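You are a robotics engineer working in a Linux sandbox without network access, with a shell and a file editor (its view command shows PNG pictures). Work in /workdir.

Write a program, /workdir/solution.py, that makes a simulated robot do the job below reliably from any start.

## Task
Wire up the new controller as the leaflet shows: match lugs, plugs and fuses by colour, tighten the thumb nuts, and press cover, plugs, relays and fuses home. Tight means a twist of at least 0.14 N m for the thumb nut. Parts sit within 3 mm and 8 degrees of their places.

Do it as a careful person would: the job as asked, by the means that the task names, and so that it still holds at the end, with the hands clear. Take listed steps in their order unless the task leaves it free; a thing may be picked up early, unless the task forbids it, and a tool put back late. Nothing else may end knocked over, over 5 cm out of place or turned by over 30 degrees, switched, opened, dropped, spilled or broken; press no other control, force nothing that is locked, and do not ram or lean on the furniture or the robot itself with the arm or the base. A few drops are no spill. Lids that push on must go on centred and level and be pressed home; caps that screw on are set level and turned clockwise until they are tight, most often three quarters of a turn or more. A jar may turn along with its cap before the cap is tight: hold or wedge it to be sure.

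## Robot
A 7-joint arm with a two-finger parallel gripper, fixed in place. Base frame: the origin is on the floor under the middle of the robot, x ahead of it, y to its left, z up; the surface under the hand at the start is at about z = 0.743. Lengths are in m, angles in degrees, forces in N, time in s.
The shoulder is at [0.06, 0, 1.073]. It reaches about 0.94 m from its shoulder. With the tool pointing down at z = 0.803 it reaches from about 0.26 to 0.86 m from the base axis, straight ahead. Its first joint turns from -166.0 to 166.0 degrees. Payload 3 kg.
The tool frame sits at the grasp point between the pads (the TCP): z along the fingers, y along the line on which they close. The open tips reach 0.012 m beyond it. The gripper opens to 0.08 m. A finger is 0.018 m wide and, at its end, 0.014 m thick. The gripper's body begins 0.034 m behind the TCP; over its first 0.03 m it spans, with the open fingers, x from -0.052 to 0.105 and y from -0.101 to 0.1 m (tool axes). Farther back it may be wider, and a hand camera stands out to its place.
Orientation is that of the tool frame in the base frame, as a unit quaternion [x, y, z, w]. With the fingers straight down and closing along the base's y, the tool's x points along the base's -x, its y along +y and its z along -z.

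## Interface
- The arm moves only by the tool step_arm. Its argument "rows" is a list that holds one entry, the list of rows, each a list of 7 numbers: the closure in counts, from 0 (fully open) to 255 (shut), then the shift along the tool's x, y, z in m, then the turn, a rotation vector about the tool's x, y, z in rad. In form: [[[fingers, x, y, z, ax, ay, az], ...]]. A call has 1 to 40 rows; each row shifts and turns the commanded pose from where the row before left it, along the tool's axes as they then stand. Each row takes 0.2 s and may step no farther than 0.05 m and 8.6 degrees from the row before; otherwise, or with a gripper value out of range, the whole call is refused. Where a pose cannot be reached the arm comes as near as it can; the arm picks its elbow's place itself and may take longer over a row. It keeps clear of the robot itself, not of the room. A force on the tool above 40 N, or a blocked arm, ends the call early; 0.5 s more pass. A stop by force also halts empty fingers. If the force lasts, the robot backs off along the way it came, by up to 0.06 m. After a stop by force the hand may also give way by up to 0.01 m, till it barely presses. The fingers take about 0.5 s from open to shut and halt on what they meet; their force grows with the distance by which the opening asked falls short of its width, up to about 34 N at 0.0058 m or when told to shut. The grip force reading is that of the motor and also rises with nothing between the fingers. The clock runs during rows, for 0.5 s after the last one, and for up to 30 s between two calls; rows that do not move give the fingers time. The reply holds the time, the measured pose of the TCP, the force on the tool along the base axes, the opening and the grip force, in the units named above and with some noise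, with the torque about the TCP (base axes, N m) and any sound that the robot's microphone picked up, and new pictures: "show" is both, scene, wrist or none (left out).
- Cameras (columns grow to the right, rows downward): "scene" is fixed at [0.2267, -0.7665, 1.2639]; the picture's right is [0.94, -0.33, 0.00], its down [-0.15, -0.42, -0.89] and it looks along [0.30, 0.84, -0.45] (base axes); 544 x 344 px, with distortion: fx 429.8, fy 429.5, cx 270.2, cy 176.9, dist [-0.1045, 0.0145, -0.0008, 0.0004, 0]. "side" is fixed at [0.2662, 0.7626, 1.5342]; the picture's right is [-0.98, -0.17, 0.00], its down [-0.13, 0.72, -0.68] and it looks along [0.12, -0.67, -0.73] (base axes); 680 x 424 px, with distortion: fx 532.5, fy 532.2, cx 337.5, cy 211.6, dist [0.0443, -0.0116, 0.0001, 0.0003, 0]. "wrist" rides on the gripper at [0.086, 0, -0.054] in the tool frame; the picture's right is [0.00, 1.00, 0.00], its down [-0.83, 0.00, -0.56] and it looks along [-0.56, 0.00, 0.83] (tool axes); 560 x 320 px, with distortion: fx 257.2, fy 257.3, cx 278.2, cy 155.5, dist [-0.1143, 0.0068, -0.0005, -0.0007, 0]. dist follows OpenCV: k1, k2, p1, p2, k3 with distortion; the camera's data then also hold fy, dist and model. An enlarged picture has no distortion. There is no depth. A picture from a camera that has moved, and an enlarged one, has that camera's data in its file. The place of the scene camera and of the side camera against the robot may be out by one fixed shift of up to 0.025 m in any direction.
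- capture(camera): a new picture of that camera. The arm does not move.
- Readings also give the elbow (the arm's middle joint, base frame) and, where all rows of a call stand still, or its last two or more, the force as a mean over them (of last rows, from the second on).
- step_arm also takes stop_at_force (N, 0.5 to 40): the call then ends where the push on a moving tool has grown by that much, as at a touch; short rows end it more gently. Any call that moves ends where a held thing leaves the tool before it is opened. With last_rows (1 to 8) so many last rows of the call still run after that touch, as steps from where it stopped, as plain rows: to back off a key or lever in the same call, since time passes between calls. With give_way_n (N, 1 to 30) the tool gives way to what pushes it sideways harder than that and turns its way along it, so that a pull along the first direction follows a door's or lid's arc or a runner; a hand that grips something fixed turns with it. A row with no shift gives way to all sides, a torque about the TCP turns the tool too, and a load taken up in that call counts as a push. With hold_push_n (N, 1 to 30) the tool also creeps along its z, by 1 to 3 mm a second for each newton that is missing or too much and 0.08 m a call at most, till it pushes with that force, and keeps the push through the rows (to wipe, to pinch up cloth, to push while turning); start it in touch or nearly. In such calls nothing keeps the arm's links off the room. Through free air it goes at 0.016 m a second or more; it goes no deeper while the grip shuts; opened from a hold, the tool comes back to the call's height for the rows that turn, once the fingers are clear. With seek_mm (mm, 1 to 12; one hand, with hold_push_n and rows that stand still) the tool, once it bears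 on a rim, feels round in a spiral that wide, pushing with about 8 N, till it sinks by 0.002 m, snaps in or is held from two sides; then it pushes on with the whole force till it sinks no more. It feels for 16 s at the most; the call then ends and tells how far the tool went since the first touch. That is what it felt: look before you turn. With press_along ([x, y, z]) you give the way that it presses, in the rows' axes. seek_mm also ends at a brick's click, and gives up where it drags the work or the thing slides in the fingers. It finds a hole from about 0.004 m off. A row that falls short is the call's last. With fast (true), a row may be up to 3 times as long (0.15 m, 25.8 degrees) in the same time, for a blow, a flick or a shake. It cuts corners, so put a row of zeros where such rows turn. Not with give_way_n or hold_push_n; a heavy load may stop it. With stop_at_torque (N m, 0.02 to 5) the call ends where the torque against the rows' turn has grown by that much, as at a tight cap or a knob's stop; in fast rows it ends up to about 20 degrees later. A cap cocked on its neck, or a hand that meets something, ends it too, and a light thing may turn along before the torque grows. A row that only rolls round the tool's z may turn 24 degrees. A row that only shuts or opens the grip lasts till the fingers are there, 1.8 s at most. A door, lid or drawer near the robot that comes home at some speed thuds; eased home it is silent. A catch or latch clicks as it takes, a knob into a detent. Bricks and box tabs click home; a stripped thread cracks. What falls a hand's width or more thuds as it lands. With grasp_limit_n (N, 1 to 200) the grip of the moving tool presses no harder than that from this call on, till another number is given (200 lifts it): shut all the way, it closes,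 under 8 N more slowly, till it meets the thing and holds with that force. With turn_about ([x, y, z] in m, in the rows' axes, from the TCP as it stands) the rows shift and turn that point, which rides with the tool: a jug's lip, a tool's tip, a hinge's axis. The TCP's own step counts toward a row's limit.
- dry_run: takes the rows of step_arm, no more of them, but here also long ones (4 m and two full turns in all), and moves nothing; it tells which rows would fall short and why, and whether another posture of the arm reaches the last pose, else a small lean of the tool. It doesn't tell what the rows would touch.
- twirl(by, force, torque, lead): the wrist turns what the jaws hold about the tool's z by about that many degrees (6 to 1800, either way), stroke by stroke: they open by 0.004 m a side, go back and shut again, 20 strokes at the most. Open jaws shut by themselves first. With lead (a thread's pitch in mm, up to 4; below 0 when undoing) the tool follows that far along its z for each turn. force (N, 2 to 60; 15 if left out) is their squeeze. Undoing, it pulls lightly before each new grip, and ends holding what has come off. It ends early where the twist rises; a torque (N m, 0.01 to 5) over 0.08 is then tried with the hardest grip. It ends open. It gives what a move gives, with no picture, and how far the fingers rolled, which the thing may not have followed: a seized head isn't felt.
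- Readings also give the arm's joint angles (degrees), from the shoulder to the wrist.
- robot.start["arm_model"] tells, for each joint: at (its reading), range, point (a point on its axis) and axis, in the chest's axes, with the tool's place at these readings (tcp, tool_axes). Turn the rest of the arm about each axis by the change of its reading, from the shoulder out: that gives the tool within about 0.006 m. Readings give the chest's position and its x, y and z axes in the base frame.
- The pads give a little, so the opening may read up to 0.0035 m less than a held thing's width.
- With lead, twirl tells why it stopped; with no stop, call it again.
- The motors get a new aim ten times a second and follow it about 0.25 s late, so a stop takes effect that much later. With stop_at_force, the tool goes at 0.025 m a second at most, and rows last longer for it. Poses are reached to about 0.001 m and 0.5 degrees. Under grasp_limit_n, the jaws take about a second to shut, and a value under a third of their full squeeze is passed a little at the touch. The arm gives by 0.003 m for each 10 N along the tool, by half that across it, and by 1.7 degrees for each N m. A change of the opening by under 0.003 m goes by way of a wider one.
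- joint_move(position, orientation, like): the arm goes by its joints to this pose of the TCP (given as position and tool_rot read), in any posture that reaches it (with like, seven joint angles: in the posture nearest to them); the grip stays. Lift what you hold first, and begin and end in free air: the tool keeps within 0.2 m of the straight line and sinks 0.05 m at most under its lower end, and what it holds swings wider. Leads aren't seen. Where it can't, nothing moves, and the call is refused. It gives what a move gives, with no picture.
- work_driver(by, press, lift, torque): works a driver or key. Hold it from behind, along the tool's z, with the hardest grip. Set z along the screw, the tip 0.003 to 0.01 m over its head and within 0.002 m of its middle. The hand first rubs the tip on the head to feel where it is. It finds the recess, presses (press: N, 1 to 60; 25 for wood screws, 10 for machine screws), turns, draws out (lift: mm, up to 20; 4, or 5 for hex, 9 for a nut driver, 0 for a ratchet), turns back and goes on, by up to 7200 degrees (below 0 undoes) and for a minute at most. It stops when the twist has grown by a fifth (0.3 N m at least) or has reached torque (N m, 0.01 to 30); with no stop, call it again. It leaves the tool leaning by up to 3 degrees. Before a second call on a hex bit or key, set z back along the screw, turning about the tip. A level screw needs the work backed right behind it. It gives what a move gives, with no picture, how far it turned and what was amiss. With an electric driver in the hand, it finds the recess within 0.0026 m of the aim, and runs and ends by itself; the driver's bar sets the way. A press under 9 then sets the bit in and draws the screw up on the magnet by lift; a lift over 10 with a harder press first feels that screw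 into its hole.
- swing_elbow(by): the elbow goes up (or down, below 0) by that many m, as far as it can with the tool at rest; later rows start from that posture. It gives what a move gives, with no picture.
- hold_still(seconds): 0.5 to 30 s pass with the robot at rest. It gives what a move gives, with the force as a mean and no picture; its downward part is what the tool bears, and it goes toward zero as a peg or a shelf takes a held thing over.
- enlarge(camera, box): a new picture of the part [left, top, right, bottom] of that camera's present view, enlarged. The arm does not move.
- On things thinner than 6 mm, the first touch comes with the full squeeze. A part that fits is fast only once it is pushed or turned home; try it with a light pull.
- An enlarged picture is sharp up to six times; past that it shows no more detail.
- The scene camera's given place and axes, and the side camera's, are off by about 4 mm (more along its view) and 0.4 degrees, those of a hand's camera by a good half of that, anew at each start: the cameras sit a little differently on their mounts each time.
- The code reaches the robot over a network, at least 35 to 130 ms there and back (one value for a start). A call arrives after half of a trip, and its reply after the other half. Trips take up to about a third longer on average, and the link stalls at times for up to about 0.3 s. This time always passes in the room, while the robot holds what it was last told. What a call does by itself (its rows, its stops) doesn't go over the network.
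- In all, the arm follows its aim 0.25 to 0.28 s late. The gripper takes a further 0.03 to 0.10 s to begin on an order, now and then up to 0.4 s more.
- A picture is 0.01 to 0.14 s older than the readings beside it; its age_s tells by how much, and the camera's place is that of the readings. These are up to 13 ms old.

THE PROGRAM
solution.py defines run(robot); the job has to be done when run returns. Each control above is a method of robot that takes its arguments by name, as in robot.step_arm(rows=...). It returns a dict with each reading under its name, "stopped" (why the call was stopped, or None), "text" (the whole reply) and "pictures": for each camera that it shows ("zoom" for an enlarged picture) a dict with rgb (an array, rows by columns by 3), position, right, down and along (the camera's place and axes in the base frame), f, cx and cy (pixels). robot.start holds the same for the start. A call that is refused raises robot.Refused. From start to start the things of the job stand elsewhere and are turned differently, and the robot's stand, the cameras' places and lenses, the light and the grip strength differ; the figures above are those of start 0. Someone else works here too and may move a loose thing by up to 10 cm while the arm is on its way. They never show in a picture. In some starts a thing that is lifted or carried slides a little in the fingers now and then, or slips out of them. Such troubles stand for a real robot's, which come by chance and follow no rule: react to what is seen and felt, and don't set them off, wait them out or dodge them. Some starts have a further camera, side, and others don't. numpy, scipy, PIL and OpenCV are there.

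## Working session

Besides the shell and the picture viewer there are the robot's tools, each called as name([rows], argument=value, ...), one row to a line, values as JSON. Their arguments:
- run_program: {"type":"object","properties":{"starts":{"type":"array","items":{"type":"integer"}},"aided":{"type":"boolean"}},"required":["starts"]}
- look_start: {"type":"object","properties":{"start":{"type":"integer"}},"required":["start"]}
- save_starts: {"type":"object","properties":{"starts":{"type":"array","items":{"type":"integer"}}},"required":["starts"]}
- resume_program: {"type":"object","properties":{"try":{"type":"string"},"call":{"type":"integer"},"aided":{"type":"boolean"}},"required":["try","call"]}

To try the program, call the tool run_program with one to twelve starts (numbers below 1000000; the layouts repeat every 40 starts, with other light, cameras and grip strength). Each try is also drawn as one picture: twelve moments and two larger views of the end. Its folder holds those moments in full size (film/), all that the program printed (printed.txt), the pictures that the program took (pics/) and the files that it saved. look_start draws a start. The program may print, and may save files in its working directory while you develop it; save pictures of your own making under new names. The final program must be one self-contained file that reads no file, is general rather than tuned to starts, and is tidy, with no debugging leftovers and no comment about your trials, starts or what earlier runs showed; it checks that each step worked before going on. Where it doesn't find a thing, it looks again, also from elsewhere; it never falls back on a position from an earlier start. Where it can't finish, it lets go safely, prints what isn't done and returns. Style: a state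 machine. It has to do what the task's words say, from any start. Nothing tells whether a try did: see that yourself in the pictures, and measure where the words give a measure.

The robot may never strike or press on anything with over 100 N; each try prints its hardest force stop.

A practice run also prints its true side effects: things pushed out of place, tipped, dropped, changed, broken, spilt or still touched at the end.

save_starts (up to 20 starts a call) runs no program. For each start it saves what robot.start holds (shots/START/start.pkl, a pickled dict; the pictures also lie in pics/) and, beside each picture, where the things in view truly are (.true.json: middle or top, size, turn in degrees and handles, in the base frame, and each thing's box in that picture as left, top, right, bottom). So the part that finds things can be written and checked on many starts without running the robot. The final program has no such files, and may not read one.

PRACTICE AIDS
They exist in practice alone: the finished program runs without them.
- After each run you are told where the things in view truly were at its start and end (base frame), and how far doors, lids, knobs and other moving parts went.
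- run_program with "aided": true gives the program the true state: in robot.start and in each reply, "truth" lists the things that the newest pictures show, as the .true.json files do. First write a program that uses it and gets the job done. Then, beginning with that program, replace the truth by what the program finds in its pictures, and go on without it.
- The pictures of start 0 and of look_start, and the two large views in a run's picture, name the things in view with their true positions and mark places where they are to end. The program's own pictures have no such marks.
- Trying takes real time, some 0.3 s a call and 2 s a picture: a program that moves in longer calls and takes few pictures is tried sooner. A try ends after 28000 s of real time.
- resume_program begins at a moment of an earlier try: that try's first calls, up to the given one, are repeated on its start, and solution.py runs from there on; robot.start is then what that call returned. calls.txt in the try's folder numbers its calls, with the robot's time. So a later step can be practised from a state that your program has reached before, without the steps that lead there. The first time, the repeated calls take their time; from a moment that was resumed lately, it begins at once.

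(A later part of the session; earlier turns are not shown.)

```bash
cd /workdir; cat src/25_colour.py src/27_search.py src/30_arm.py
```

```text
# --------------------------------------------------------------------------- colours

# Middle of the hue, half its range and the least saturation.
HUES = {"red": (357, 12, 0.42), "orange": (24, 12, 0.52), "yellow": (52, 13, 0.35),
        "green": (148, 28, 0.3), "blue": (222, 20, 0.38), "purple": (272, 22, 0.33)}


def ramp(values, zero, one):
    return np.clip((values - zero) / (one - zero), 0, 1).astype(np.float32)


def grey_balance(rgb):
    """The camera's colour cast, from the grey surfaces that fill most of a wide picture."""
    pixels = rgb.reshape(-1, 3)[::7]
    pixels = pixels[(pixels.min(axis=1) > 50) & (pixels.max(axis=1) < 245)]
    tint = pixels / pixels.mean(axis=1, keepdims=True)
    grey = np.ptp(tint, axis=1) < 0.3
    if grey.sum() < 100:
        return np.ones(3, np.float32)
    light = pixels[:, 1] >= np.median(pixels[grey, 1])
    return np.median(tint[grey & light], axis=0).astype(np.float32)


def ground_level(view, value):
    """The brightness of the ground around each pixel."""
    window = int(np.clip(12 * view.f / view.eye[2], 9, 31))
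    return cv2.resize(percentile_filter(value[5::10, 5::10], 65, size=window), value.shape[::-1]) + 1e-3


def colour_map(view, colour):
    """For each pixel of the view, from 0 to 1, how well it matches the colour."""
    if colour not in view.maps:
        balanced = cv2.GaussianBlur(view.rgb / view.mount.cast, (0, 0), 0.6) / np.float32(255)
        hue, saturation, value = cv2.split(cv2.cvtColor(balanced, cv2.COLOR_RGB2HSV))
        if colour in HUES:
            middle, half, least = HUES[colour]
            match = (ramp(np.abs(wrap(hue - middle)), half + 3, half - 3)
                     * ramp(saturation, least - 0.08, least + 0.08) * ramp(value * saturation, 0.06, 0.12))
        else:
            level = ground_level(view, value)
            match = {"grey": lambda: ramp(saturation, 0.3, 0.2),
                     "black": lambda: ramp(value / level, 0.85, 0.3) * ramp(value * saturation, 0.14, 0.09),
                     "white": lambda: ramp(value / level, 0.98, 1.25) * ramp(saturation, 0.25, 0.15)}[colour]()
        view.maps[colour] = match
    return view.maps[colour]


class Plan:
    """A level grid of points, on which pictures are laid out as if seen from above."""

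    def __init__(self, middle, reach, cell):
        self.cell = cell
        gx, gy = np.meshgrid(*[np.arange(-reach, reach, cell)] * 2)
        self.points = np.dstack([gx, gy, 0 * gx]) + middle

    def lay(self, view, image):
        return view.sample(view.project(self.points), image) * view.shows(self.points)

    def match(self, view, marks, yaws, count=1, apart=14.0):
        """The best level poses for a pattern of (colour, x, y, weight) marks, each with its score up to 1."""
        pad = int(max(np.hypot(x, y) for _, x, y, _ in marks) / self.cell) + 2
        rows, columns = self.points.shape[:2]
        maps = {c: np.pad(cv2.GaussianBlur(self.lay(view, colour_map(view, c)), (0, 0), 1.0), pad)
                for c in {mark[0] for mark in marks}}
        best, best_yaw = np.full((rows, columns), -1e9, np.float32), np.zeros((rows, columns))
        for yaw in yaws:
            total = np.zeros((rows, columns), np.float32)
            offsets = np.rint(apply(turn(Z, yaw), [(x, y, 0) for _, x, y, _ in marks]) / self.cell).astype(int) + pad
            for (colour, _, _, weight), (i, j, _) in zip(marks, offsets):
                total += np.float32(weight) * maps[colour][j:j + rows, i:i + columns]
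            best_yaw[total > best] = yaw
            best = np.maximum(best, total)
        best /= sum(max(0, mark[3]) for mark in marks)
        found = []
        for _ in range(count):
            peak = np.unravel_index(best.argmax(), best.shape)
            found.append((shift(self.points[peak]) @ turn(Z, best_yaw[peak]), float(best[peak])))
            cv2.circle(best, (int(peak[1]), int(peak[0])), int(apart / self.cell), -1.0, -1)
        return found
# --------------------------------------------------------------------------- silhouettes

CHANCE = np.random.default_rng(1)


def body_map(view, colour, lettered):
    """The colour's map, with white lettering and sheen painted over if the part bears any."""
    def closed(image, millimetres):
        return cv2.morphologyEx(image, cv2.MORPH_CLOSE, np.ones([int(millimetres * view.f / view.eye[2]) | 1] * 2))

    plain = colour_map(view, colour)
    if lettered and (colour, lettered) not in view.maps:
        filled = np.minimum(closed(plain, 18), 1.7 * closed(np.maximum(plain, colour_map(view, "white")), 2.5))
        view.maps[colour, lettered] = np.maximum(closed(plain, 3), filled)
    return view.maps[colour, lettered] if lettered else plain


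def edge_map(view, blur):
    """The view's edges, spread over some pixels, as vectors at twice their angle."""
    if ("edges", blur) not in view.maps:
        image = np.sqrt(cv2.GaussianBlur(view.rgb, (0, 0), 1.0) + 8)
        gx, gy = cv2.Sobel(image, -1, 1, 0, scale=0.125), cv2.Sobel(image, -1, 0, 1, scale=0.125)
        doubled = np.dstack([(gy * gy - gx * gx).sum(axis=2), -2 * (gx * gy).sum(axis=2)])
        doubled = unit(doubled) * ramp(np.linalg.norm(doubled, axis=2, keepdims=True) ** 0.5, 0.08, 0.35)
        view.maps["edges", blur] = cv2.GaussianBlur(doubled.astype(np.float32), (0, 0), blur) * np.float32(np.hypot(1, blur / 2.5))
    return view.maps["edges", blur]


def patches(part, view):
    """Where on the bench the view shows patches of the part's colour and thickness, the clearest first."""
    sigma = part.thickness / 2.5 * view.f / view.eye[2]
    shrink = min(1.0, 3.0 / sigma)
    small = cv2.resize(body_map(view, part.colour, bool(part.faces)), None, fx=shrink, fy=shrink, interpolation=cv2.INTER_AREA)
    strength = cv2.GaussianBlur(small, (0, 0), sigma * shrink) - 0.7 * cv2.GaussianBlur(small, (0, 0), 3 * sigma * shrink)
    rows, columns = np.nonzero((strength >= cv2.dilate(strength, np.ones((7, 7)))) & (strength > 0.12))
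    order = np.argsort(-strength[rows, columns])
    return view.at_height((np.column_stack([columns, rows])[order] + 0.5) / shrink - 0.5, 10.0)


def silhouette_scores(part, views, poses, band):
    """For each pose, from 0 to 1, how well the part's outline divides its colour from the surroundings."""
    blob = part.blob
    outward = band * unit(blob.n1 + blob.n2)
    probes = np.vstack([(blob.points + blob.corners.mean(axis=0)) / 2, blob.points - outward, blob.points + outward])
    probes = probes @ poses[:, :3, :3].transpose(0, 2, 1) + poses[:, None, :3, 3]
    total = 0.0
    for view in views:
        eyes = np.einsum("nji,nj->ni", poses[:, :3, :3], view.eye - poses[:, :3, 3])
        front1, front2 = (eyes @ n.T > (blob.points * n).sum(axis=1) for n in (blob.n1, blob.n2))
        rim = front1 != front2
        core, inner, outer = np.split(view.sample(view.project(probes), body_map(view, part.colour, bool(part.faces))), 3, axis=1)
        step = (np.minimum(core + 0.1, inner) - outer) / np.maximum(core.max(axis=1, keepdims=True), 0.4)
        total = total + ((0.6 * ramp(step, 0.05, 0.45) + 0.4 * step) * rim).sum(axis=1) / np.maximum(rim.sum(axis=1), 1)
    return total / len(views)


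def colour_share(part, view, pose):
    """How much of the part's colour the view shows where the part would be."""
    core = (part.blob.points + part.blob.corners.mean(axis=0)) / 2
    return float(view.sample(view.project([apply(pose, core)]), body_map(view, part.colour, bool(part.faces))).mean())


def edge_scores(shape, views, poses, band):
    """For each pose, up to 1, how well the shape's edges run along those of the views."""
    some = slice(None, None, 1 + len(shape.points) // 600)
    points, total = shape.points[some], 0.0
    for view in views:
        eyes = np.einsum("nji,nj->ni", poses[:, :3, :3], view.eye - poses[:, :3, 3])
        front1, front2 = (eyes @ n[some].T > (points * n[some]).sum(axis=1) for n in (shape.n1, shape.n2))
        i, j = np.nonzero((front1 != front2) | (front1 & shape.sharp[some]))
        pixels, ahead = (view.project(np.einsum("nij,nj->ni", poses[i, :3, :3], p[j]) + poses[i, :3, 3])
                         for p in (points, points + 0.1 * shape.tangents[some]))
        (tx, ty), (column, row) = unit(ahead - pixels).T, np.clip(np.rint(pixels), 0, view.size - 1).astype(int).T
        edges = edge_map(view, 2 ** int(np.log2(max(1.0, 0.7 * band * view.pixels_per_mm(poses[0, :3, 3])))))[row, column]
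        along = np.clip(edges[:, 0] * (tx * tx - ty * ty) + edges[:, 1] * 2 * tx * ty, 0, 1)
        total = total + np.bincount(i, along, len(poses)) / (np.bincount(i, None, len(poses)) + 5)
    return total / len(views)


def scattered(poses, count, spread):
    """`count` copies of each pose, shifted and turned on the spot by chance; the first stays as it is."""
    out = np.repeat(poses, count, axis=0)
    noise = CHANCE.normal(size=(len(out), 6)) * spread
    noise[::count] = 0
    out[:, :3, 3] += noise[:, :3]
    out[:, :3, :3] = Rotation.from_rotvec(noise[:, 3:], degrees=True).as_matrix() @ out[:, :3, :3]
    return out


def climb(part, views, poses, spread, band, keep, by_edges=False):
    """Improves the best few of the poses in ever finer random steps. Gives them with their scores, the best first."""
    def judged(width):
        scores = silhouette_scores(part, views, poses, width)
        return 0.4 * scores + edge_scores(part.shape, views, poses, width) if by_edges else scores

    poses = poses[np.argsort(-judged(band))[:keep]]
    finest = max(0.8, 1.8 / min(view.pixels_per_mm(poses[0, :3, 3]) for view in views))
    for share in np.geomspace(1.0, 0.35 * finest / band, 12):
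        poses = scattered(poses, 24, share * np.asarray(spread))
        poses = poses[np.arange(0, len(poses), 24) + judged(max(finest, share * band)).reshape(-1, 24).argmax(axis=1)]
    return sorted(zip(poses, judged(finest)), key=lambda found: -found[1])


def sightings(part, view, terrain):
    """Resting poses in which the view may show the part, with their scores, the likeliest first."""
    middle, size = part.blob.corners.mean(axis=0), np.ptp(part.blob.corners, axis=0).max()
    spots = patches(part, view)
    found = []
    for spot in spots[terrain.is_open(spots) & part.can_be_at(spots)][:20]:
        heights = [terrain.floor(spot) + apply(rest, middle)[2] for rest in part.rests]
        poses = np.array([shift(view.at_height(view.project(spot), z) - apply(rest, middle)) @ rest
                          for rest, z in zip(part.rests, heights)])
        step = part.thickness / 5
        pose, score = climb(part, [view], scattered(poses, int(12 * size), (size / 6, size / 6, 0, 0, 0, 180)),
                            (step, step, 0, 0, 0, 125 * step / size), part.thickness / 3, 4)[0]
        found.append((pose, min(score, 0.1 + colour_share(part, view, pose))))
    found += [(nest, 0.65 * colour_share(part, view, nest)) for nest in part.nests if view.shows(nest[:3, 3])]
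    kept = []
    for pose, score in sorted(found, key=lambda f: -f[1]):
        if terrain.is_open(apply(pose, middle)) and all(norm((pose - other)[:2, 3]) > 10 for other, _ in kept):
            kept.append((pose, score))
    return kept


def faces_view(face, pose, view):
    place = pose @ face.place
    return unit(view.eye - place[:3, 3]) @ place[:3, 2] > 0.25


def lettering_score(faces, pose, views):
    """From 0 to 1, how well the white on the faces lies where it should at this pose."""
    wanted, seen = [[0.0]], [[200.0]]
    for view, face in itertools.product(views, faces):
        if faces_view(face, pose, view):
            white = view.sample(view.project(apply(pose, face.points))).min(axis=2)
            white = np.maximum(white - np.percentile(white, 40), 0)
            seen.append(cv2.GaussianBlur(white, (0, 0), 2.5).ravel())
            wanted.append(cv2.GaussianBlur(face.white, (0, 0), 2.5).ravel())
    return float(unit(np.concatenate(wanted)) @ unit(np.concatenate(seen)))


def follow_wire(view, colour, pose):
    """Points along the wire that leaves a part's tail, and the turn of the part that would uncoil the wire."""
    image = cv2.GaussianBlur(colour_map(view, colour), (0, 0), 1.0)
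    bends = np.array([-40, -24, -12, -4, 4, 12, 24, 40])
    paths, turns, scores = apply(pose, [[(-17, 0, 0)]]), np.zeros(1), np.zeros(1)
    outward, best = heading(-pose[:3, 0]), (0.0, paths[0], 0.0)
    while len(paths[0]) < 80 and norm((paths[0, -1] - OUTLET)[:2]) > 50:
        paths, turns = np.repeat(paths, len(bends), axis=0), (turns[:, None] + bends).ravel()
        angles = np.radians(outward + turns)
        tips = paths[:, -1] + 4 * np.column_stack([np.cos(angles), np.sin(angles), 0 * angles])
        fresh = (np.linalg.norm(paths - tips[:, None], axis=2).min(axis=1) > 3.5) & view.shows(tips)
        scores = (scores[:, None] - (bends / 50) ** 2).ravel() + fresh * view.sample(view.project([tips]), image)[0] - 0.35
        order = np.argsort(-scores)
        _, first = np.unique(np.rint(np.column_stack([tips[order, :2] / 2, turns[order] / 15])), axis=0, return_index=True)
        kept = order[np.sort(first)[:300]]
        paths, turns, scores = np.concatenate([paths, tips[:, None]], axis=1)[kept], turns[kept], scores[kept]
        if scores[0] > best[0]:
            best = scores[0], paths[0], turns[0]
    _, path, turned = best
    onward = heading(OUTLET - path[-1])
    return path, turned + wrap(onward - outward - turned) - onward
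# --------------------------------------------------------------------------- the arm

class Setback(Exception):
    """A step did not work out; the state machine decides what follows."""


def hand_pose(position, yaw, lean=0.0):
    """Fingers down, the camera on the side opposite to the heading `yaw`; a lean lifts the camera."""
    return shift(position) @ turn(Z, yaw) @ turn(Y, lean) @ DOWN


def lifted(pose, by):
    return shift(0, 0, by) @ pose


def at_least(pose, height):
    return lifted(pose, max(0.0, height - pose[2, 3]))


def trespass(pose):
    """How far the hand, at a pose in the base frame, reaches into the room that the robot keeps around itself."""
    points = apply(pose, BODY_POINTS)
    return float(np.minimum(185 - points[:, 0], 190 - np.abs(points[:, 1])).max())


class Linkage:
    """The arm's joints, to tell beforehand how comfortably a pose is reached."""

    def __init__(self, start):
        model = start["arm_model"]
        axes, tool = np.array(start["chest axes"]), np.array(model["tool_axes"])
        chest = frame(1000 * np.array(start["chest position"]), axes[0], axes[2])
        self.points = apply(chest, 1000 * np.array(model["point"]))
        self.axes = unit(np.array(model["axis"]) @ chest[:3, :3].T)
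        self.tool = chest @ frame(1000 * np.array(model["tcp"]), tool[0], tool[2])
        self.rest, self.limits = np.array(model["at"]), np.array(model["range"], float)
        self.limits[3, 1] += 20  # Close to its base, the arm swings its elbow out instead of folding further.

    def forward(self, joints):
        turns = Rotation.from_rotvec(self.axes * np.radians(joints - self.rest)[:, None]).as_matrix()
        rotation, offset, points, axes = np.eye(3), np.zeros(3), [], []
        for point, axis, step in zip(self.points, self.axes, turns):
            points.append(rotation @ point + offset)
            axes.append(rotation @ axis)
            rotation = rotation @ step
            offset = points[-1] - rotation @ point
        tip = rotation @ self.tool[:3, 3] + offset
        return tip, rotation @ self.tool[:3, :3], np.hstack([np.cross(axes, tip - points) / 300, axes]).T

    def margin(self, pose, roll):
        """Degrees left to the nearest joint limit at this pose in the base frame; below 0 if out of reach."""
        joints = np.array([heading(pose[:3, 3]), 25.0, 0.0, 115.0, 0.0, 45.0, -roll])
        for _ in range(25):
            tip, rotation, slope = self.forward(joints)
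            room = np.minimum(joints - self.limits[:, 0], self.limits[:, 1] - joints)
            error = np.r_[(pose[:3, 3] - tip) / 300, Rotation.from_matrix(pose[:3, :3] @ rotation.T).as_rotvec()]
            if norm(error) < 0.002:
                return float(min(*room, joints[3] - 24, 80 - abs(joints[4]), 60 - abs(joints[2]), 5 - trespass(pose) / 2))
            freedom = np.array([1, 1, 0.3, 1, 1, np.clip(room[5] / 30, 0.1, 1), 1])
            slope = slope * freedom
            step = np.degrees(freedom * (slope.T @ np.linalg.solve(slope @ slope.T + 1e-3 * np.eye(6), error)))
            joints += step * min(1.0, 20 / np.abs(step).max())
        return -90.0


class Arm:
    """Moves the hand and takes its pictures, in the board frame."""

    TRAVEL_HEIGHT = 95.0
    ROW_UNITS = np.repeat([0.001, np.pi / 180], 3)

    def __init__(self, robot):
        self.robot = robot
        self.mount = Mount()
        self.linkage = Linkage(robot.start)
        self.reply = robot.start
        self.opening = 80.0
        self.scenery, self.pops, self.has_snapped = [], [], False
        self.base_aim = self.base_pose
        self.lens = robot.start["pictures"]["wrist"]
        self.camera_offsets = [self.camera_offset(View(self.lens, self.mount))]

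    # ---- readings

    @property
    def base_pose(self):
        pose = shift(1000 * np.array(self.reply["position"]))
        pose[:3, :3] = Rotation.from_quat(self.reply["tool_rot"]).as_matrix()
        return pose

    @property
    def pose(self):
        return self.mount.to_work @ self.base_pose

    @property
    def aim(self):
        return self.mount.to_work @ self.base_aim

    @property
    def width(self):
        return 1000 * self.reply["width"]

    @property
    def force(self):
        return self.mount.to_work[:3, :3] @ self.reply.get("mean force", self.reply["wrist_force"])

    @property
    def torque(self):
        return self.mount.to_work[:3, :3] @ self.reply["torque"]

    def bearing(self, point):
        """The heading from the robot to the point."""
        return heading(np.asarray(point)[:2] - self.mount.to_work[:2, 3])

    def attitude(self, pose):
        """The pose's lean, as a rotation vector, and its yaw, counted the way that the wrist can go."""
        lean = unit(np.cross(-Z, pose[:3, 2])) * angle_between(-Z, pose[:3, 2])
        middle = self.bearing(pose[:3, 3]) - self.linkage.limits[6].mean()
        return lean, middle + wrap(heading(-(turn(lean, -1) @ pose)[:3, 0]) - middle)

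    def margin(self, pose):
        roll = self.attitude(pose)[1] - self.bearing(pose[:3, 3])
        return self.linkage.margin(inverse(self.mount.to_work) @ pose, roll)

    def clear_of_robot(self, pose):
        outward = apply(turn(Z, self.bearing(pose[:3, 3])), X)
        return shift(1.3 * max(0.0, trespass(inverse(self.mount.to_work) @ pose)) * outward) @ pose

    # ---- moves

    def take_reply(self, reply, aim=None):
        self.reply = reply
        self.base_aim = self.base_pose if aim is None or reply["stopped"] else inverse(self.mount.to_work) @ aim
        for sound in re.findall("snap|pop", str(reply.get("heard"))):
            self.has_snapped = sound == "snap"
            self.pops += [self.pose[:3, 3]] * (sound == "pop")
        return reply["stopped"]

    def follow(self, *poses, step=48.0, sweep=8.4, opening=None, **options):
        """Goes through the poses in straight lines. Gives the reason if the robot stopped early."""
        if opening is not None:
            self.opening = float(np.clip(opening, 0, 80))
        closure = round(255 * (1 - self.opening / 80))
        path, rows = [self.aim], []
        for begin, end in zip((self.aim, *poses), poses):
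            distance, angle = gap(begin, end)
            count = int(np.ceil(max(distance / step, angle / sweep, 1)))
            for i in range(count):
                change = untwist(inverse(path[-1]) @ blend(begin, end, (i + 1) / count))
                row = np.round(change * self.ROW_UNITS, 4)
                rows.append([closure, *row.tolist()])
                path.append(path[-1] @ twist(row / self.ROW_UNITS))
        drifts = "hold_push_n" in options or "give_way_n" in options
        for first in range(0, len(rows), 40):
            part = rows[first:first + 40]
            if self.take_reply(self.robot.step_arm(rows=[part], **options), None if drifts else path[first + len(part)]):
                break
        return self.reply["stopped"]

    def move(self, *poses, **options):
        stopped = self.follow(*poses, **options)
        if stopped:
            raise Setback(stopped)

    def stay(self, rows=1, **options):
        return self.follow(*[self.aim] * rows, **options)

    def touch(self, target, force, step=2.5):
        """Goes slowly towards the target. Tells whether it met something on the way."""
        return bool(self.follow(target, step=step, stop_at_force=force))

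    def let_go(self, slack, rise=30):
        self.stay(opening=self.width + slack)
        self.move(lifted(self.aim, rise), step=10)

    def travel(self, target, height=TRAVEL_HEIGHT, **options):
        """Goes up, across and down to the target, turning the wrist the way that its range allows."""
        begin, end = at_least(self.aim, height), at_least(target, height)
        (lean0, yaw0), (lean1, yaw1) = self.attitude(begin), self.attitude(end)
        count = int(np.ceil(max(gap(begin, end)[0] / (0.98 * options.get("step", 48.0)), 1,
                                np.hypot(yaw1 - yaw0, norm(lean1 - lean0)) / (0.9 * options.get("sweep", 8.4)))))
        way = [placed(turn(lean0 + s * (lean1 - lean0), 1) @ hand_pose(0 * Z, yaw0 + s * (yaw1 - yaw0)),
                      begin[:3, 3] + s * (end[:3, 3] - begin[:3, 3])) for s in np.arange(1, count + 1) / count]
        way[:-1] = map(self.clear_of_robot, way[:-1])
        rise = [begin] if gap(self.aim, begin)[0] > 1 else []
        sink = [target] if gap(end, target)[0] > 0.01 else []
        self.move(*rise, *way, *sink, target, **options)
        if not self.is_at(target):
            self.base_aim = self.base_pose
            self.move(target, target)
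        if not self.is_at(target):
            self.base_aim = self.base_pose
            raise Setback("the arm fell short of its goal")

    def is_at(self, target):
        distance, angle = gap(self.pose, target)
        return distance < 5 and angle < 2.5

    def unwind(self, point):
        """Turns the shoulder back, high over the bench, if it has flipped into the posture with less room."""
        if abs(self.reply["joint angles"][2]) < 95:
            return
        joints = np.array([heading(apply(inverse(self.mount.to_work), point)), 0.0, 0.0, 135.0, 0.0, 45.0, 0.0])
        tip, rotation, _ = self.linkage.forward(joints)
        self.travel(self.mount.to_work @ frame(tip, rotation[:, 0], rotation[:, 2]))
        with contextlib.suppress(self.robot.Refused):
            self.take_reply(self.robot.joint_move(position=(tip / 1000).tolist(), like=joints.tolist(),
                                                  orientation=Rotation.from_matrix(rotation).as_quat().tolist()))

    def settle(self, target, step=8):
        """Goes to the target, then takes out most of what is left between it and the measured pose."""
        self.move(target, step=step)
        for _ in range(2):
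            distance, angle = gap(self.pose, target)
            if distance < 0.9 and angle < 0.8:
                return
            self.base_aim = blend(self.base_aim, self.base_pose, 0.9 if distance > 2 else 0.6)
            self.move(target)

    def press(self, direction, force, **options):
        self.stay(8, hold_push_n=force, press_along=np.round(direction @ self.aim[:3, :3], 4).tolist(), **options)

    def seek(self, direction, force):
        """Presses along the direction, feeling round for the way in."""
        self.press(direction, force, seek_mm=3)

    def is_held_back(self, direction):
        """Eases off and pulls very lightly along the direction. Tells whether what the fingers hold resists."""
        begin, push, way = self.pose, self.force @ direction, 0.0
        for _ in range(14):
            self.follow(*[shift((0.4 + 0.14 * max(push, 0)) * direction) @ self.aim] * 4)
            push, way = self.force @ direction, (self.pose - begin)[:3, 3] @ direction
            if push < -2.5 or way > 1.5:
                break
        self.base_aim = self.base_pose
        return push < -2.5 and way < 1.5

    def roll_to(self, yaw, **options):
        """Turns the hand quickly about its own axis. Gives the reason if the robot stopped early."""
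        by = self.attitude(self.aim)[1] - yaw
        steps = np.linspace(0, by, int(abs(by) / 23.5) + 2)[1:]
        return self.follow(*[self.aim @ turn(Z, angle) for angle in steps], sweep=23.9, **options)

    # ---- pictures

    def camera_offset(self, view):
        """How far the hand's place by the picture's data lies from its place by the last reading."""
        return (view.given @ inverse(CAMERA) - self.base_pose)[:3, 3]

    def viewpoint(self, point, yaw, lean, distance):
        """The hand's pose from which the camera sees the point, clear of the fingers."""
        pose = hand_pose(0 * Z, yaw, lean)
        return placed(pose, point - apply(pose @ CAMERA, distance * unit([0, -0.15, 1])))

    def outlook(self, point, yaw, lean, distance):
        """The viewpoint within reach that is most like the one asked for."""
        turned = wrap(self.bearing(point) - yaw)
        for less, share in sorted(itertools.product((0, 13, 26, 40, 55, -15, -30), (0, 0.3, 0.6, 1)),
                                  key=lambda change: abs(change[0]) + 45 * change[1]):
            pose = self.viewpoint(point, yaw + share * turned, lean - less, distance)
            if self.margin(at_least(pose, self.TRAVEL_HEIGHT)) > 3:
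                return pose
        raise Setback("no view of the place is within reach")

    def look(self, point, field, exact=True):
        """An enlarged picture, about `field` wide at the point. An exact one is taken with the arm at rest."""
        local = apply(inverse(self.pose @ CAMERA), point)
        flat = local[:2] / max(local[2], 1.0)
        k1 = 0.0 if self.lens.get("dist") is None else self.lens["dist"][0]
        middle = self.lens["f"] * flat * (1 + k1 * min(flat @ flat, 1.5)) + (self.lens["cx"], self.lens["cy"])
        size = np.array(self.lens["rgb"].shape[1::-1])
        half = size / 2 * np.clip(self.lens["f"] * field / norm(local) / size[0], 1 / 6, 1)
        middle = np.clip(middle, half, size - half)
        cut = np.rint(np.r_[middle - half, middle + half]).astype(int).tolist()
        restless = False
        for _ in range(3):
            if exact and restless:
                self.stay()
            picture = self.robot.enlarge(camera="wrist", box=cut)["pictures"]["zoom"]
            view = View(picture, self.mount, fingers_at(self.pose, self.width) + self.scenery)
            offset = self.camera_offset(view)
            usual = np.median(self.camera_offsets, axis=0)
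            self.camera_offsets.append(offset)
            restless = norm(offset - usual) > 0.6
            if not (exact and restless):
                break
        view.given[:3, 3] -= usual if restless else (usual + offset) / 2
        view.hand = self.pose
        return view
```

```bash
cd /workdir; cat src/40_site.py src/42_terrain.py src/45_plan.py
```

```text
# --------------------------------------------------------------------------- finding the board

def spot_board(view, middle, reach):
    """The board's rough pose in the base frame, and the share of its landmarks that agree."""
    plan = Plan((middle[0], middle[1], SURFACE_HEIGHT + 16), reach, 4.0)
    pose, share = plan.match(view, LANDMARKS, np.arange(0, 360, 2.5))[0]
    return lifted(pose, -16), share


def rough_board_poses(arm):
    """Guesses at the board's pose: from the fixed cameras, then from the hand looking around."""
    for name, picture in arm.robot.start["pictures"].items():
        if name != "wrist":
            view = View(picture, Mount())
            view.mount.cast = grey_balance(view.rgb)
            yield spot_board(view, (0, 0), 1000)
    for bearing in (0, 45, 90, 0, -45, -90):
        arm.mount.to_work = shift(0, 0, -SURFACE_HEIGHT)
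        spot = apply(turn(Z, bearing), (450, 0, 0))
        arm.travel(arm.viewpoint(spot, bearing, 25, 460), height=300)
        view = arm.look(spot, 1100, exact=False)
        arm.mount.to_work = np.eye(4)
        arm.mount.cast = grey_balance(view.rgb)
        yield spot_board(view, spot, 600)


def register_board(matches, mount, spread):
    """Fits the board's pose and the camera's mount to the board's edges as matched in several views."""
    to_work, error, scale = mount.to_work, untwist(mount.error), mount.scale

    def errors(change):
        mount.to_work = twist([*change[:3], 0, 0, change[3]]) @ to_work
        mount.error, mount.scale = twist(error + change[4:10]), scale + change[10] / 100
        return np.concatenate([m.errors(np.eye(4)) for m in matches])

    def prior(change):
        return np.r_[(error + change[4:10]) / (1.0, 1.0, 1.5, 0.1, 0.1, 0.1), (100 * (scale - 1) + change[10]) / 0.1]

    errors(robust_step(errors, 11, np.concatenate([m.weight for m in matches]), spread, prior))


def match_board(view):
    """The board's edges in one view, found without trusting the camera's place to better than a few millimetres."""
    pose = likeliest(BOARD, slides(view, 7), view)
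    pose, _ = fit(BOARD, pose, [view], (4, 4, 4, 0.3, 0.3, 1), (3.0, 2.0, 1.4, 1.0, 0.7))
    match = EdgeMatch(view, BOARD, pose, 2.5)
    match.weight *= np.abs(match.errors(pose)) < 1.2
    return match


def locate_board(arm, rough):
    """Looks at the board from several sides and sets the board frame. Tells whether the views agree."""
    mount = arm.mount
    mount.to_work, mount.error, mount.scale = inverse(rough), np.eye(4), 1.0
    middle = np.array([0.0, -80.0, 15.0])
    outlook = arm.viewpoint(middle, 0, 30, 340)
    arm.travel(outlook, height=max(outlook[2, 3], arm.pose[2, 3]))
    wide = arm.look(middle, 520)
    mount.cast, mount.to_work = grey_balance(wide.rgb), np.eye(4)
    better, share = spot_board(wide, rough[:2, 3], 400)
    mount.to_work = inverse(better if share > 0.65 else rough)
    if share <= 0.65:
        return False
    matches = [match_board(wide)]
    for point, yaw, lean, distance, field in (((10, 0, 15), 0, 45, 220, 260), ((12, 95, 20), -75, 0, 160, 140),
                                              ((5, -190, 20), 0, -8, 180, 190), ((5, -200, 20), 90, 0, 160, 160),
                                              ((12, 95, 20), 105, 30, 170, 140)):
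        register_board(matches, mount, 5.0)
        pose = arm.viewpoint(np.array(point, float), yaw, lean, distance)
        if arm.margin(pose) > 3:
            arm.travel(pose, height=80)
            matches.append(match_board(arm.look(point, field)))
    register_board(matches, mount, 5.0)
    for reach in (3, 2, 2):
        matches = [EdgeMatch(m.view, BOARD, np.eye(4), reach) for m in matches]
        register_board(matches, mount, 0.5)
    agreed = sum(agreement([m], np.eye(4), 0.3) > 0.4 for m in matches)
    return agreed >= max(4, len(matches) - 1)
# --------------------------------------------------------------------------- what stands on the bench

def disc(diameter):
    return cv2.getStructuringElement(cv2.MORPH_ELLIPSE, (diameter, diameter))


class Terrain:
    """Heights over the bench on a millimetre grid: the bare ground, what is fixed, and loose things as last seen."""

    CORNER = np.array([-260, -520])
    SIZE = np.array([780, 1200])

    def __init__(self):
        self.ground = np.full(self.SIZE[::-1], TABLE, np.float32)
        self.stamp(self.ground, PLATE)
        self.loose = self.ground.copy()
        self.seen = np.zeros(self.ground.shape, bool)
        self.x, self.y = np.meshgrid(*[c + np.arange(n, dtype=np.float32) for c, n in zip(self.CORNER, self.SIZE)])
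        self.fixed = self.built_on = self.open = None
        self.furnish([], None)

    def cells(self, points):
        return np.clip(np.rint(np.asarray(points)[..., :2] - self.CORNER), 0, self.SIZE - 1).astype(np.int32)

    def read(self, layer, points):
        cells = self.cells(points)
        return layer[cells[..., 1], cells[..., 0]]

    def stamp(self, layer, shape, pose=np.eye(4)):
        for solid in shape.solids:
            corners = apply(pose, solid.corners)
            inside = cv2.fillConvexPoly(np.zeros(layer.shape, np.uint8), cv2.convexHull(self.cells(corners)), 1) > 0
            layer[inside] = np.maximum(layer[inside], corners[:, 2].max())

    def furnish(self, installed, lost_at):
        """Notes what is fixed. Loose parts are expected on top of that only around a point where one was lost."""
        self.fixed, taken = self.ground.copy(), self.ground.copy()
        for part in installed:
            self.stamp(taken, part.shape, part.seat)
        self.stamp(self.fixed, BOARD)
        self.stamp(self.fixed, LEAFLET)
        self.fixed = np.maximum(self.fixed, taken)
        self.built_on = self.fixed > self.ground
        self.stamp(self.fixed, TRAY)
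        self.open = ~self.built_on & (self.x > BENCH_FRONT - 8) & (self.x < BENCH_BACK)
        if lost_at is not None:
            self.open |= (np.hypot(self.x - lost_at[0], self.y - lost_at[1]) < 70) & (taken == self.ground)

    def is_open(self, points):
        """Whether a loose part can lie there."""
        return self.read(self.open, points)

    def floor(self, point):
        return self.read(self.fixed if self.read(self.built_on, point) else self.ground, point)

    def in_sight(self, point, eye):
        """Whether nothing fixed stands between the eye and the near side of a thing at the point."""
        line = np.linspace(point + 12 * unit((eye - point) * (1, 1, 0)), eye, 80)
        return (self.read(self.fixed, line) < np.maximum(line[:, 2], 15)).all()

    def heights_in(self, view, shape, pose):
        """The heights of the loose things in one view, told by their width; infinite where it shows nothing."""
        def pixels(above):
            return view.project(np.dstack([self.x, self.y, self.fixed + above]))

        others = np.ones(view.rgb.shape[:2], np.uint8)
        for solid in shape.solids if shape else []:
            cv2.fillConvexPoly(others, cv2.convexHull(np.rint(view.project(apply(pose, solid.corners))).astype(np.int32)), 0)
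        for solid in BOARD.solids:
            if view.shows(solid.corners, -200).all():
                cv2.fillConvexPoly(others, cv2.convexHull(np.rint(view.project(solid.corners)).astype(np.int32)), 0)
        others = cv2.erode(others, disc(2 * int(1 + 1.5 * view.f / view.eye[2]) + 1))
        black = body_map(view, "black", lettered=True) * others
        coloured = np.max([colour_map(view, colour) for colour in HUES], axis=0) * others
        bench, seam = self.x > BENCH_FRONT, np.abs(self.y - BENCH_SEAM) < 9
        height = np.zeros(self.ground.shape, np.float32)
        for tall, black_width, coloured_width in ((4.6, 3, 3), (11, 8, 7), (21, 15, 27), (30, 25, 60)):
            low, high = pixels(0.3 * tall), pixels(0.85 * tall)
            for image, width, where in ((black, black_width, bench & (~seam | (tall > 20))), (coloured, coloured_width, True)):
                mask = (np.minimum(view.sample(low, image), view.sample(high, image)) > 0.58) & where
                height[cv2.morphologyEx(mask.astype(np.uint8), cv2.MORPH_OPEN, disc(width)) > 0] = tall
        height[(height > 10) & (self.fixed > 10)] = 29
        height[self.built_on] = 0
        flat = pixels(0)
        shown = ((flat >= 0) & (flat < np.minimum(view.size, view.centre + (9 * view.f, 0.22 * view.f)))).all(axis=2)
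        return np.where(shown, height, np.inf)

    def survey(self, views, shape=None, pose=None):
        """Notes the loose things that the views show, all but the given one."""
        height = np.min([self.heights_in(view, shape, pose) for view in views], axis=0)
        shown = np.isfinite(height)
        self.loose[shown] = np.where(height > 0, self.fixed + height, self.ground)[shown]
        self.seen |= shown

    def relief(self, margin):
        """All heights, each spread sideways by the margin."""
        return cv2.dilate(np.maximum(self.fixed, self.loose), disc(2 * margin + 1))

    def intrusion(self, relief, hands, openings):
        """How far each of the hand's poses would have to rise to be clear of the relief."""
        points = HAND_POINTS @ hands[:, :3, :3].transpose(0, 2, 1) + hands[:, None, :3, 3]
        points += HAND_SIDES[:, None] * (np.reshape(openings, (-1, 1)) / 2 * hands[:, :3, 1])[:, None]
        return (self.read(relief, points) - points[..., 2]).max(axis=1)

    def room(self, passable):
        """For each place, the distance to the bench's edge or to the nearest thing higher than `passable`."""
        free = (self.relief(0) < self.ground + passable) & (self.x > BENCH_FRONT)
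        return cv2.distanceTransform(free.astype(np.uint8), cv2.DIST_L2, 5)

    def free_spots(self, near, count, least_room, passable):
        """Places on level ground close to a point, with nothing higher than `passable` around them."""
        brush = disc(2 * least_room - 15)
        usable = (cv2.dilate(self.ground, brush) == cv2.erode(self.ground, brush)) & (cv2.erode(self.seen.astype(np.uint8), brush) > 0)
        usable &= (self.x > BENCH_FRONT + 45) & (self.x < 300) & (self.y > -290) & (self.y < BENCH_SEAM - 40)
        room = self.room(passable)
        merit = 1000 + np.minimum(room, 2 * least_room) - 0.4 * np.hypot(self.x - near[0], self.y - near[1])
        merit = np.where(usable & (room > least_room), merit, 0).astype(np.float32)
        spots = []
        while len(spots) < count and merit.max() > 0:
            row, column = np.unravel_index(merit.argmax(), merit.shape)
            spots.append(np.array([self.x[row, column], self.y[row, column], self.ground[row, column]], float))
            cv2.circle(merit, (int(column), int(row)), 50, 0.0, -1)
        return spots
# --------------------------------------------------------------------------- choosing a grip

# hand: the hand's pose; held: where the part will sit in the hand; doubt: by how much more its width may be off.
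Grip = collections.namedtuple("Grip", "cost hand held width doubt opening final")
# turned: by how much the hand should turn on the way so that a wire uncoils, or None.
Goal = collections.namedtuple("Goal", "cost pose turned is_seat")
Route = collections.namedtuple("Route", "cost grip goal")


def lean_of(hands):
    return np.degrees(np.arccos(np.clip(-hands[..., 2, 2], -1, 1)))


class Hold:
    """The grips on one portion of a part that close along one axis: at some angles about it, with the pads at some points.

    A hold that is not final serves only to bring the part to a place where it is easier to take.
    """

    def __init__(self, portion, axis, angles, pads, cost=0.0, final=True):
        self.points = grid(*[np.linspace(*span(extent), 9) for extent in portion])
        extent = np.ptp(self.points, axis=0)
        self.width = float(extent @ np.abs(axis))
        self.area = extent.prod() / self.width
        ways = [apply(turn(axis, angle), Y if axis[2] else -Z) for angle in angles]
        self.hands = np.array([frame(pad, np.cross(axis, way), way) @ shift(0, 0, -3) for way in ways for pad in pads])
        self.cost, self.final = cost, final


def both_ways(portion, axis, *details, **options):
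    return [Hold(portion, side * axis, *details, **options) for side in (-1, 1)]


class Planner:
    """Finds a grip that is clear of everything and within reach, where the part lies and where it is to go."""

    LEAST_PAD_AREA = 28.0
    DETOUR = 8.0
    DRAG = 32.0

    def __init__(self, arm, terrain, part):
        self.arm, self.terrain, self.part = arm, terrain, part
        self.near, self.wide = terrain.relief(1), terrain.relief(3)
        self.known = {}

    def best_route(self, pose, aside):
        """Straight to the part's seat if that goes well; else, or if it is only in the way, to a stopover.

        Where room is short the fingers may close askew and, as a last resort, feel their way down among loose things.
        """
        routes, stopovers = [], None
        level, sloping = [(None, 0)], [(roll, 0) for roll in (0, -14, 14)]
        skewed = list(itertools.product((None, -14, 14), (-45, -30, -15, 15, 30, 45)))
        for slants, bold in ((level, False), (sloping, False), (skewed, False), (sloping + skewed, True)):
            if bold:
                if routes or not self.part.setbacks:
                    break
                self.near = cv2.dilate(self.terrain.fixed, disc(3))
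            grips = self.grips(pose, slants)
            if not aside:
                routes += self.to_seat(grips, self.part.coil)
            if grips and not any(route.cost < 4 + self.DETOUR for route in routes):
                stopovers = stopovers or self.part.stopovers(self, pose, aside)
                routes += self.route(grips, stopovers, 53)
            if any(route.cost < 12 + self.DETOUR for route in routes):
                break
        return min(routes, key=lambda route: route.cost, default=None)

    def to_seat(self, grips, turned=None):
        return self.route([grip for grip in grips if grip.final], [Goal(0.0, self.part.seat, turned, True)], self.part.most_lean)

    def strain(self, hand):
        """A cost that grows as the hand's pose brings a joint near its limit; infinite if it is out of reach."""
        key = tuple(np.rint(hand[:3] * (20, 20, 20, 0.1)).ravel())
            margin = min(self.arm.margin(hand), self.arm.margin(lifted(hand, 50)) + 2)
            self.known[key] = max(0.0, 20 - margin) / 8 if margin > 3 else np.inf

    def grips(self, pose, slants=((None, 0),)):
        """All ways to take the part at this pose. A slant is the closing line's slope (None: about level) and its skew."""
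        return [grip for twin, hold, slant in itertools.product(self.part.symmetries, self.part.holds, slants)
                for grip in self.grips_of_hold(pose @ twin, hold, *slant)]

    def grips_of_hold(self, pose, hold, roll, skew):
        across = (pose @ hold.hands[0])[:3, 1]
        slope = 90 - angle_between(across, Z)
        askew = slope - (np.clip(slope, -self.part.most_roll, self.part.most_roll) if roll is None else roll)
        aligned = placed(turn(Z, skew) @ turn(unit(np.cross(across, Z)), -askew) @ pose, pose[:3, 3])
        hands = aligned @ hold.hands
        hands = hands[lean_of(hands) < 53]
        if abs(askew) > 36 or not len(hands):
            return []
        body = apply(pose, hold.points)
        spanned, off_centre = np.full(len(hands), max(hold.width, np.ptp(body @ hands[0, :3, 1]))), np.zeros(len(hands))
        if skew:
            local = (np.vstack([body[::4], apply(pose, self.part.shape.points[::3])]) - hands[:, None, :3, 3]) @ hands[:, :3, :3]
            between = (np.abs(local[..., 0]) < 10.3) & (local[..., 2] < 13)
            left, right = (np.max(side * local[..., 1], axis=1, where=between, initial=0) for side in (-1, 1))
            spanned, off_centre = left + right, (right - left) / 2
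        hands[:, :3, 3] += off_centre[:, None] * hands[:, :3, 1]
        hands[:, 2, 3] += np.maximum(0, self.terrain.intrusion(self.near, hands, spanned + 3) + 0.9)
        crowding = np.clip(self.terrain.intrusion(self.wide, hands, spanned + 9), 0, 10)
        slack = 4 + sum(2.5 * (self.terrain.intrusion(self.near, hands, spanned + more) < 0) for more in (8, 12))
        local = (body - hands[:, None, :3, 3]) @ hands[:, :3, :3]
        area = hold.area * (ramp(np.abs(local[..., 0]), 10.3, 7.3) * ramp(np.abs(local[..., 2] - 3), 10.2, 8.2)).mean(axis=1)
        cost = hold.cost + 250 / (area + 1) + 0.3 * crowding + 0.15 * abs(askew) + 0.1 * abs(skew) + 0.03 * lean_of(hands)
        for failed in self.part.failed_grips:
            cost += 4 * (np.abs(hands - failed)[:, :3] * (3, 3, 3, 0.15) < 1).all(axis=(1, 2))
        return [Grip(cost[i], hands[i], shift(0, off_centre[i], 0) @ inverse(hands[i]) @ aligned, hold.width,
                     0.3 * np.hypot(askew, skew), spanned[i] + slack[i], hold.final and not skew)
                for i in np.flatnonzero(area > self.LEAST_PAD_AREA)]

    def route(self, grips, goals, most_lean):
        """The best pair of grip and goal, as a list of one route or none."""
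        options = []
        holds = np.array([inverse(grip.held) for grip in grips]).reshape(-1, 4, 4)
        openings = np.array([grip.width + 4 for grip in grips])
        for goal in goals:
            hands = goal.pose @ holds
            index = np.flatnonzero((lean_of(hands) < most_lean) & (np.abs(hands[:, 2, 1]) < 0.2))
            index = index[self.terrain.intrusion(self.terrain.fixed, hands[index], openings[index]) < (-0.5 if goal.is_seat else 2.5)]
            crowding = np.clip(self.terrain.intrusion(self.wide, hands[index], openings[index]) + 2, 0, 12)
            for i, cost in zip(index, goal.cost + 0.3 * crowding + 2 * lean_of(hands[index]) / most_lean):
                if goal.turned is not None:
                    cost += 14 * (abs(self.arm.attitude(hands[i])[1] - self.arm.attitude(grips[i].hand)[1] - goal.turned) > 150)
                options.append(Route(grips[i].cost + cost, grips[i], goal))
        best = Route(np.inf, None, None)
        for cost, grip, goal in sorted(options, key=lambda route: route.cost):
            if cost >= best.cost:
                break
            cost += self.strain(grip.hand) + self.strain(goal.pose @ inverse(grip.held))
            if cost < best.cost:
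                best = Route(cost, grip, goal)
        return [best] if best.grip else []

    def way_out(self, pose):
        """The level direction in which the part is most easily drawn towards open ground."""
        terrain, room = self.terrain, self.terrain.room(6)

        def hindrance(way):
            swept = apply(pose, self.part.shape.points[::4]) + np.linspace(4 * way, self.DRAG * way, 8)[:, None]
            blocked = terrain.read(terrain.fixed, swept) > swept[..., 2] + 1.5
            return 1000 * blocked.mean() - min(40, terrain.read(room, swept[-1].mean(axis=0))) + CHANCE.uniform(0, 5)

        return min(circle(1, 0, 16), key=hindrance)

    def touch_point(self, pose, way):
        """The hand's pose with the shut fingertips on top of the part, from which they can draw it that way, or None."""
        corners = apply(pose, self.part.blob.corners)
        top = np.r_[corners[:, :2].mean(axis=0), corners[:, 2].max()]
        offsets = sorted(grid(range(-9, 10, 3), range(-9, 10, 3), [12.2]), key=lambda offset: norm(offset + 3 * way))
        hands = np.array([hand_pose(top + offset, yaw) for offset in offsets for yaw in range(0, 360, 15)])
        relief = cv2.dilate(self.terrain.fixed, disc(7))
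        for by in np.linspace(0, self.DRAG, 5):
            hands = hands[self.terrain.intrusion(relief, shift(by * way) @ hands, 1) < -0.5]
        return next((hand for hand in hands if self.strain(hand) < 1.5), None)
```

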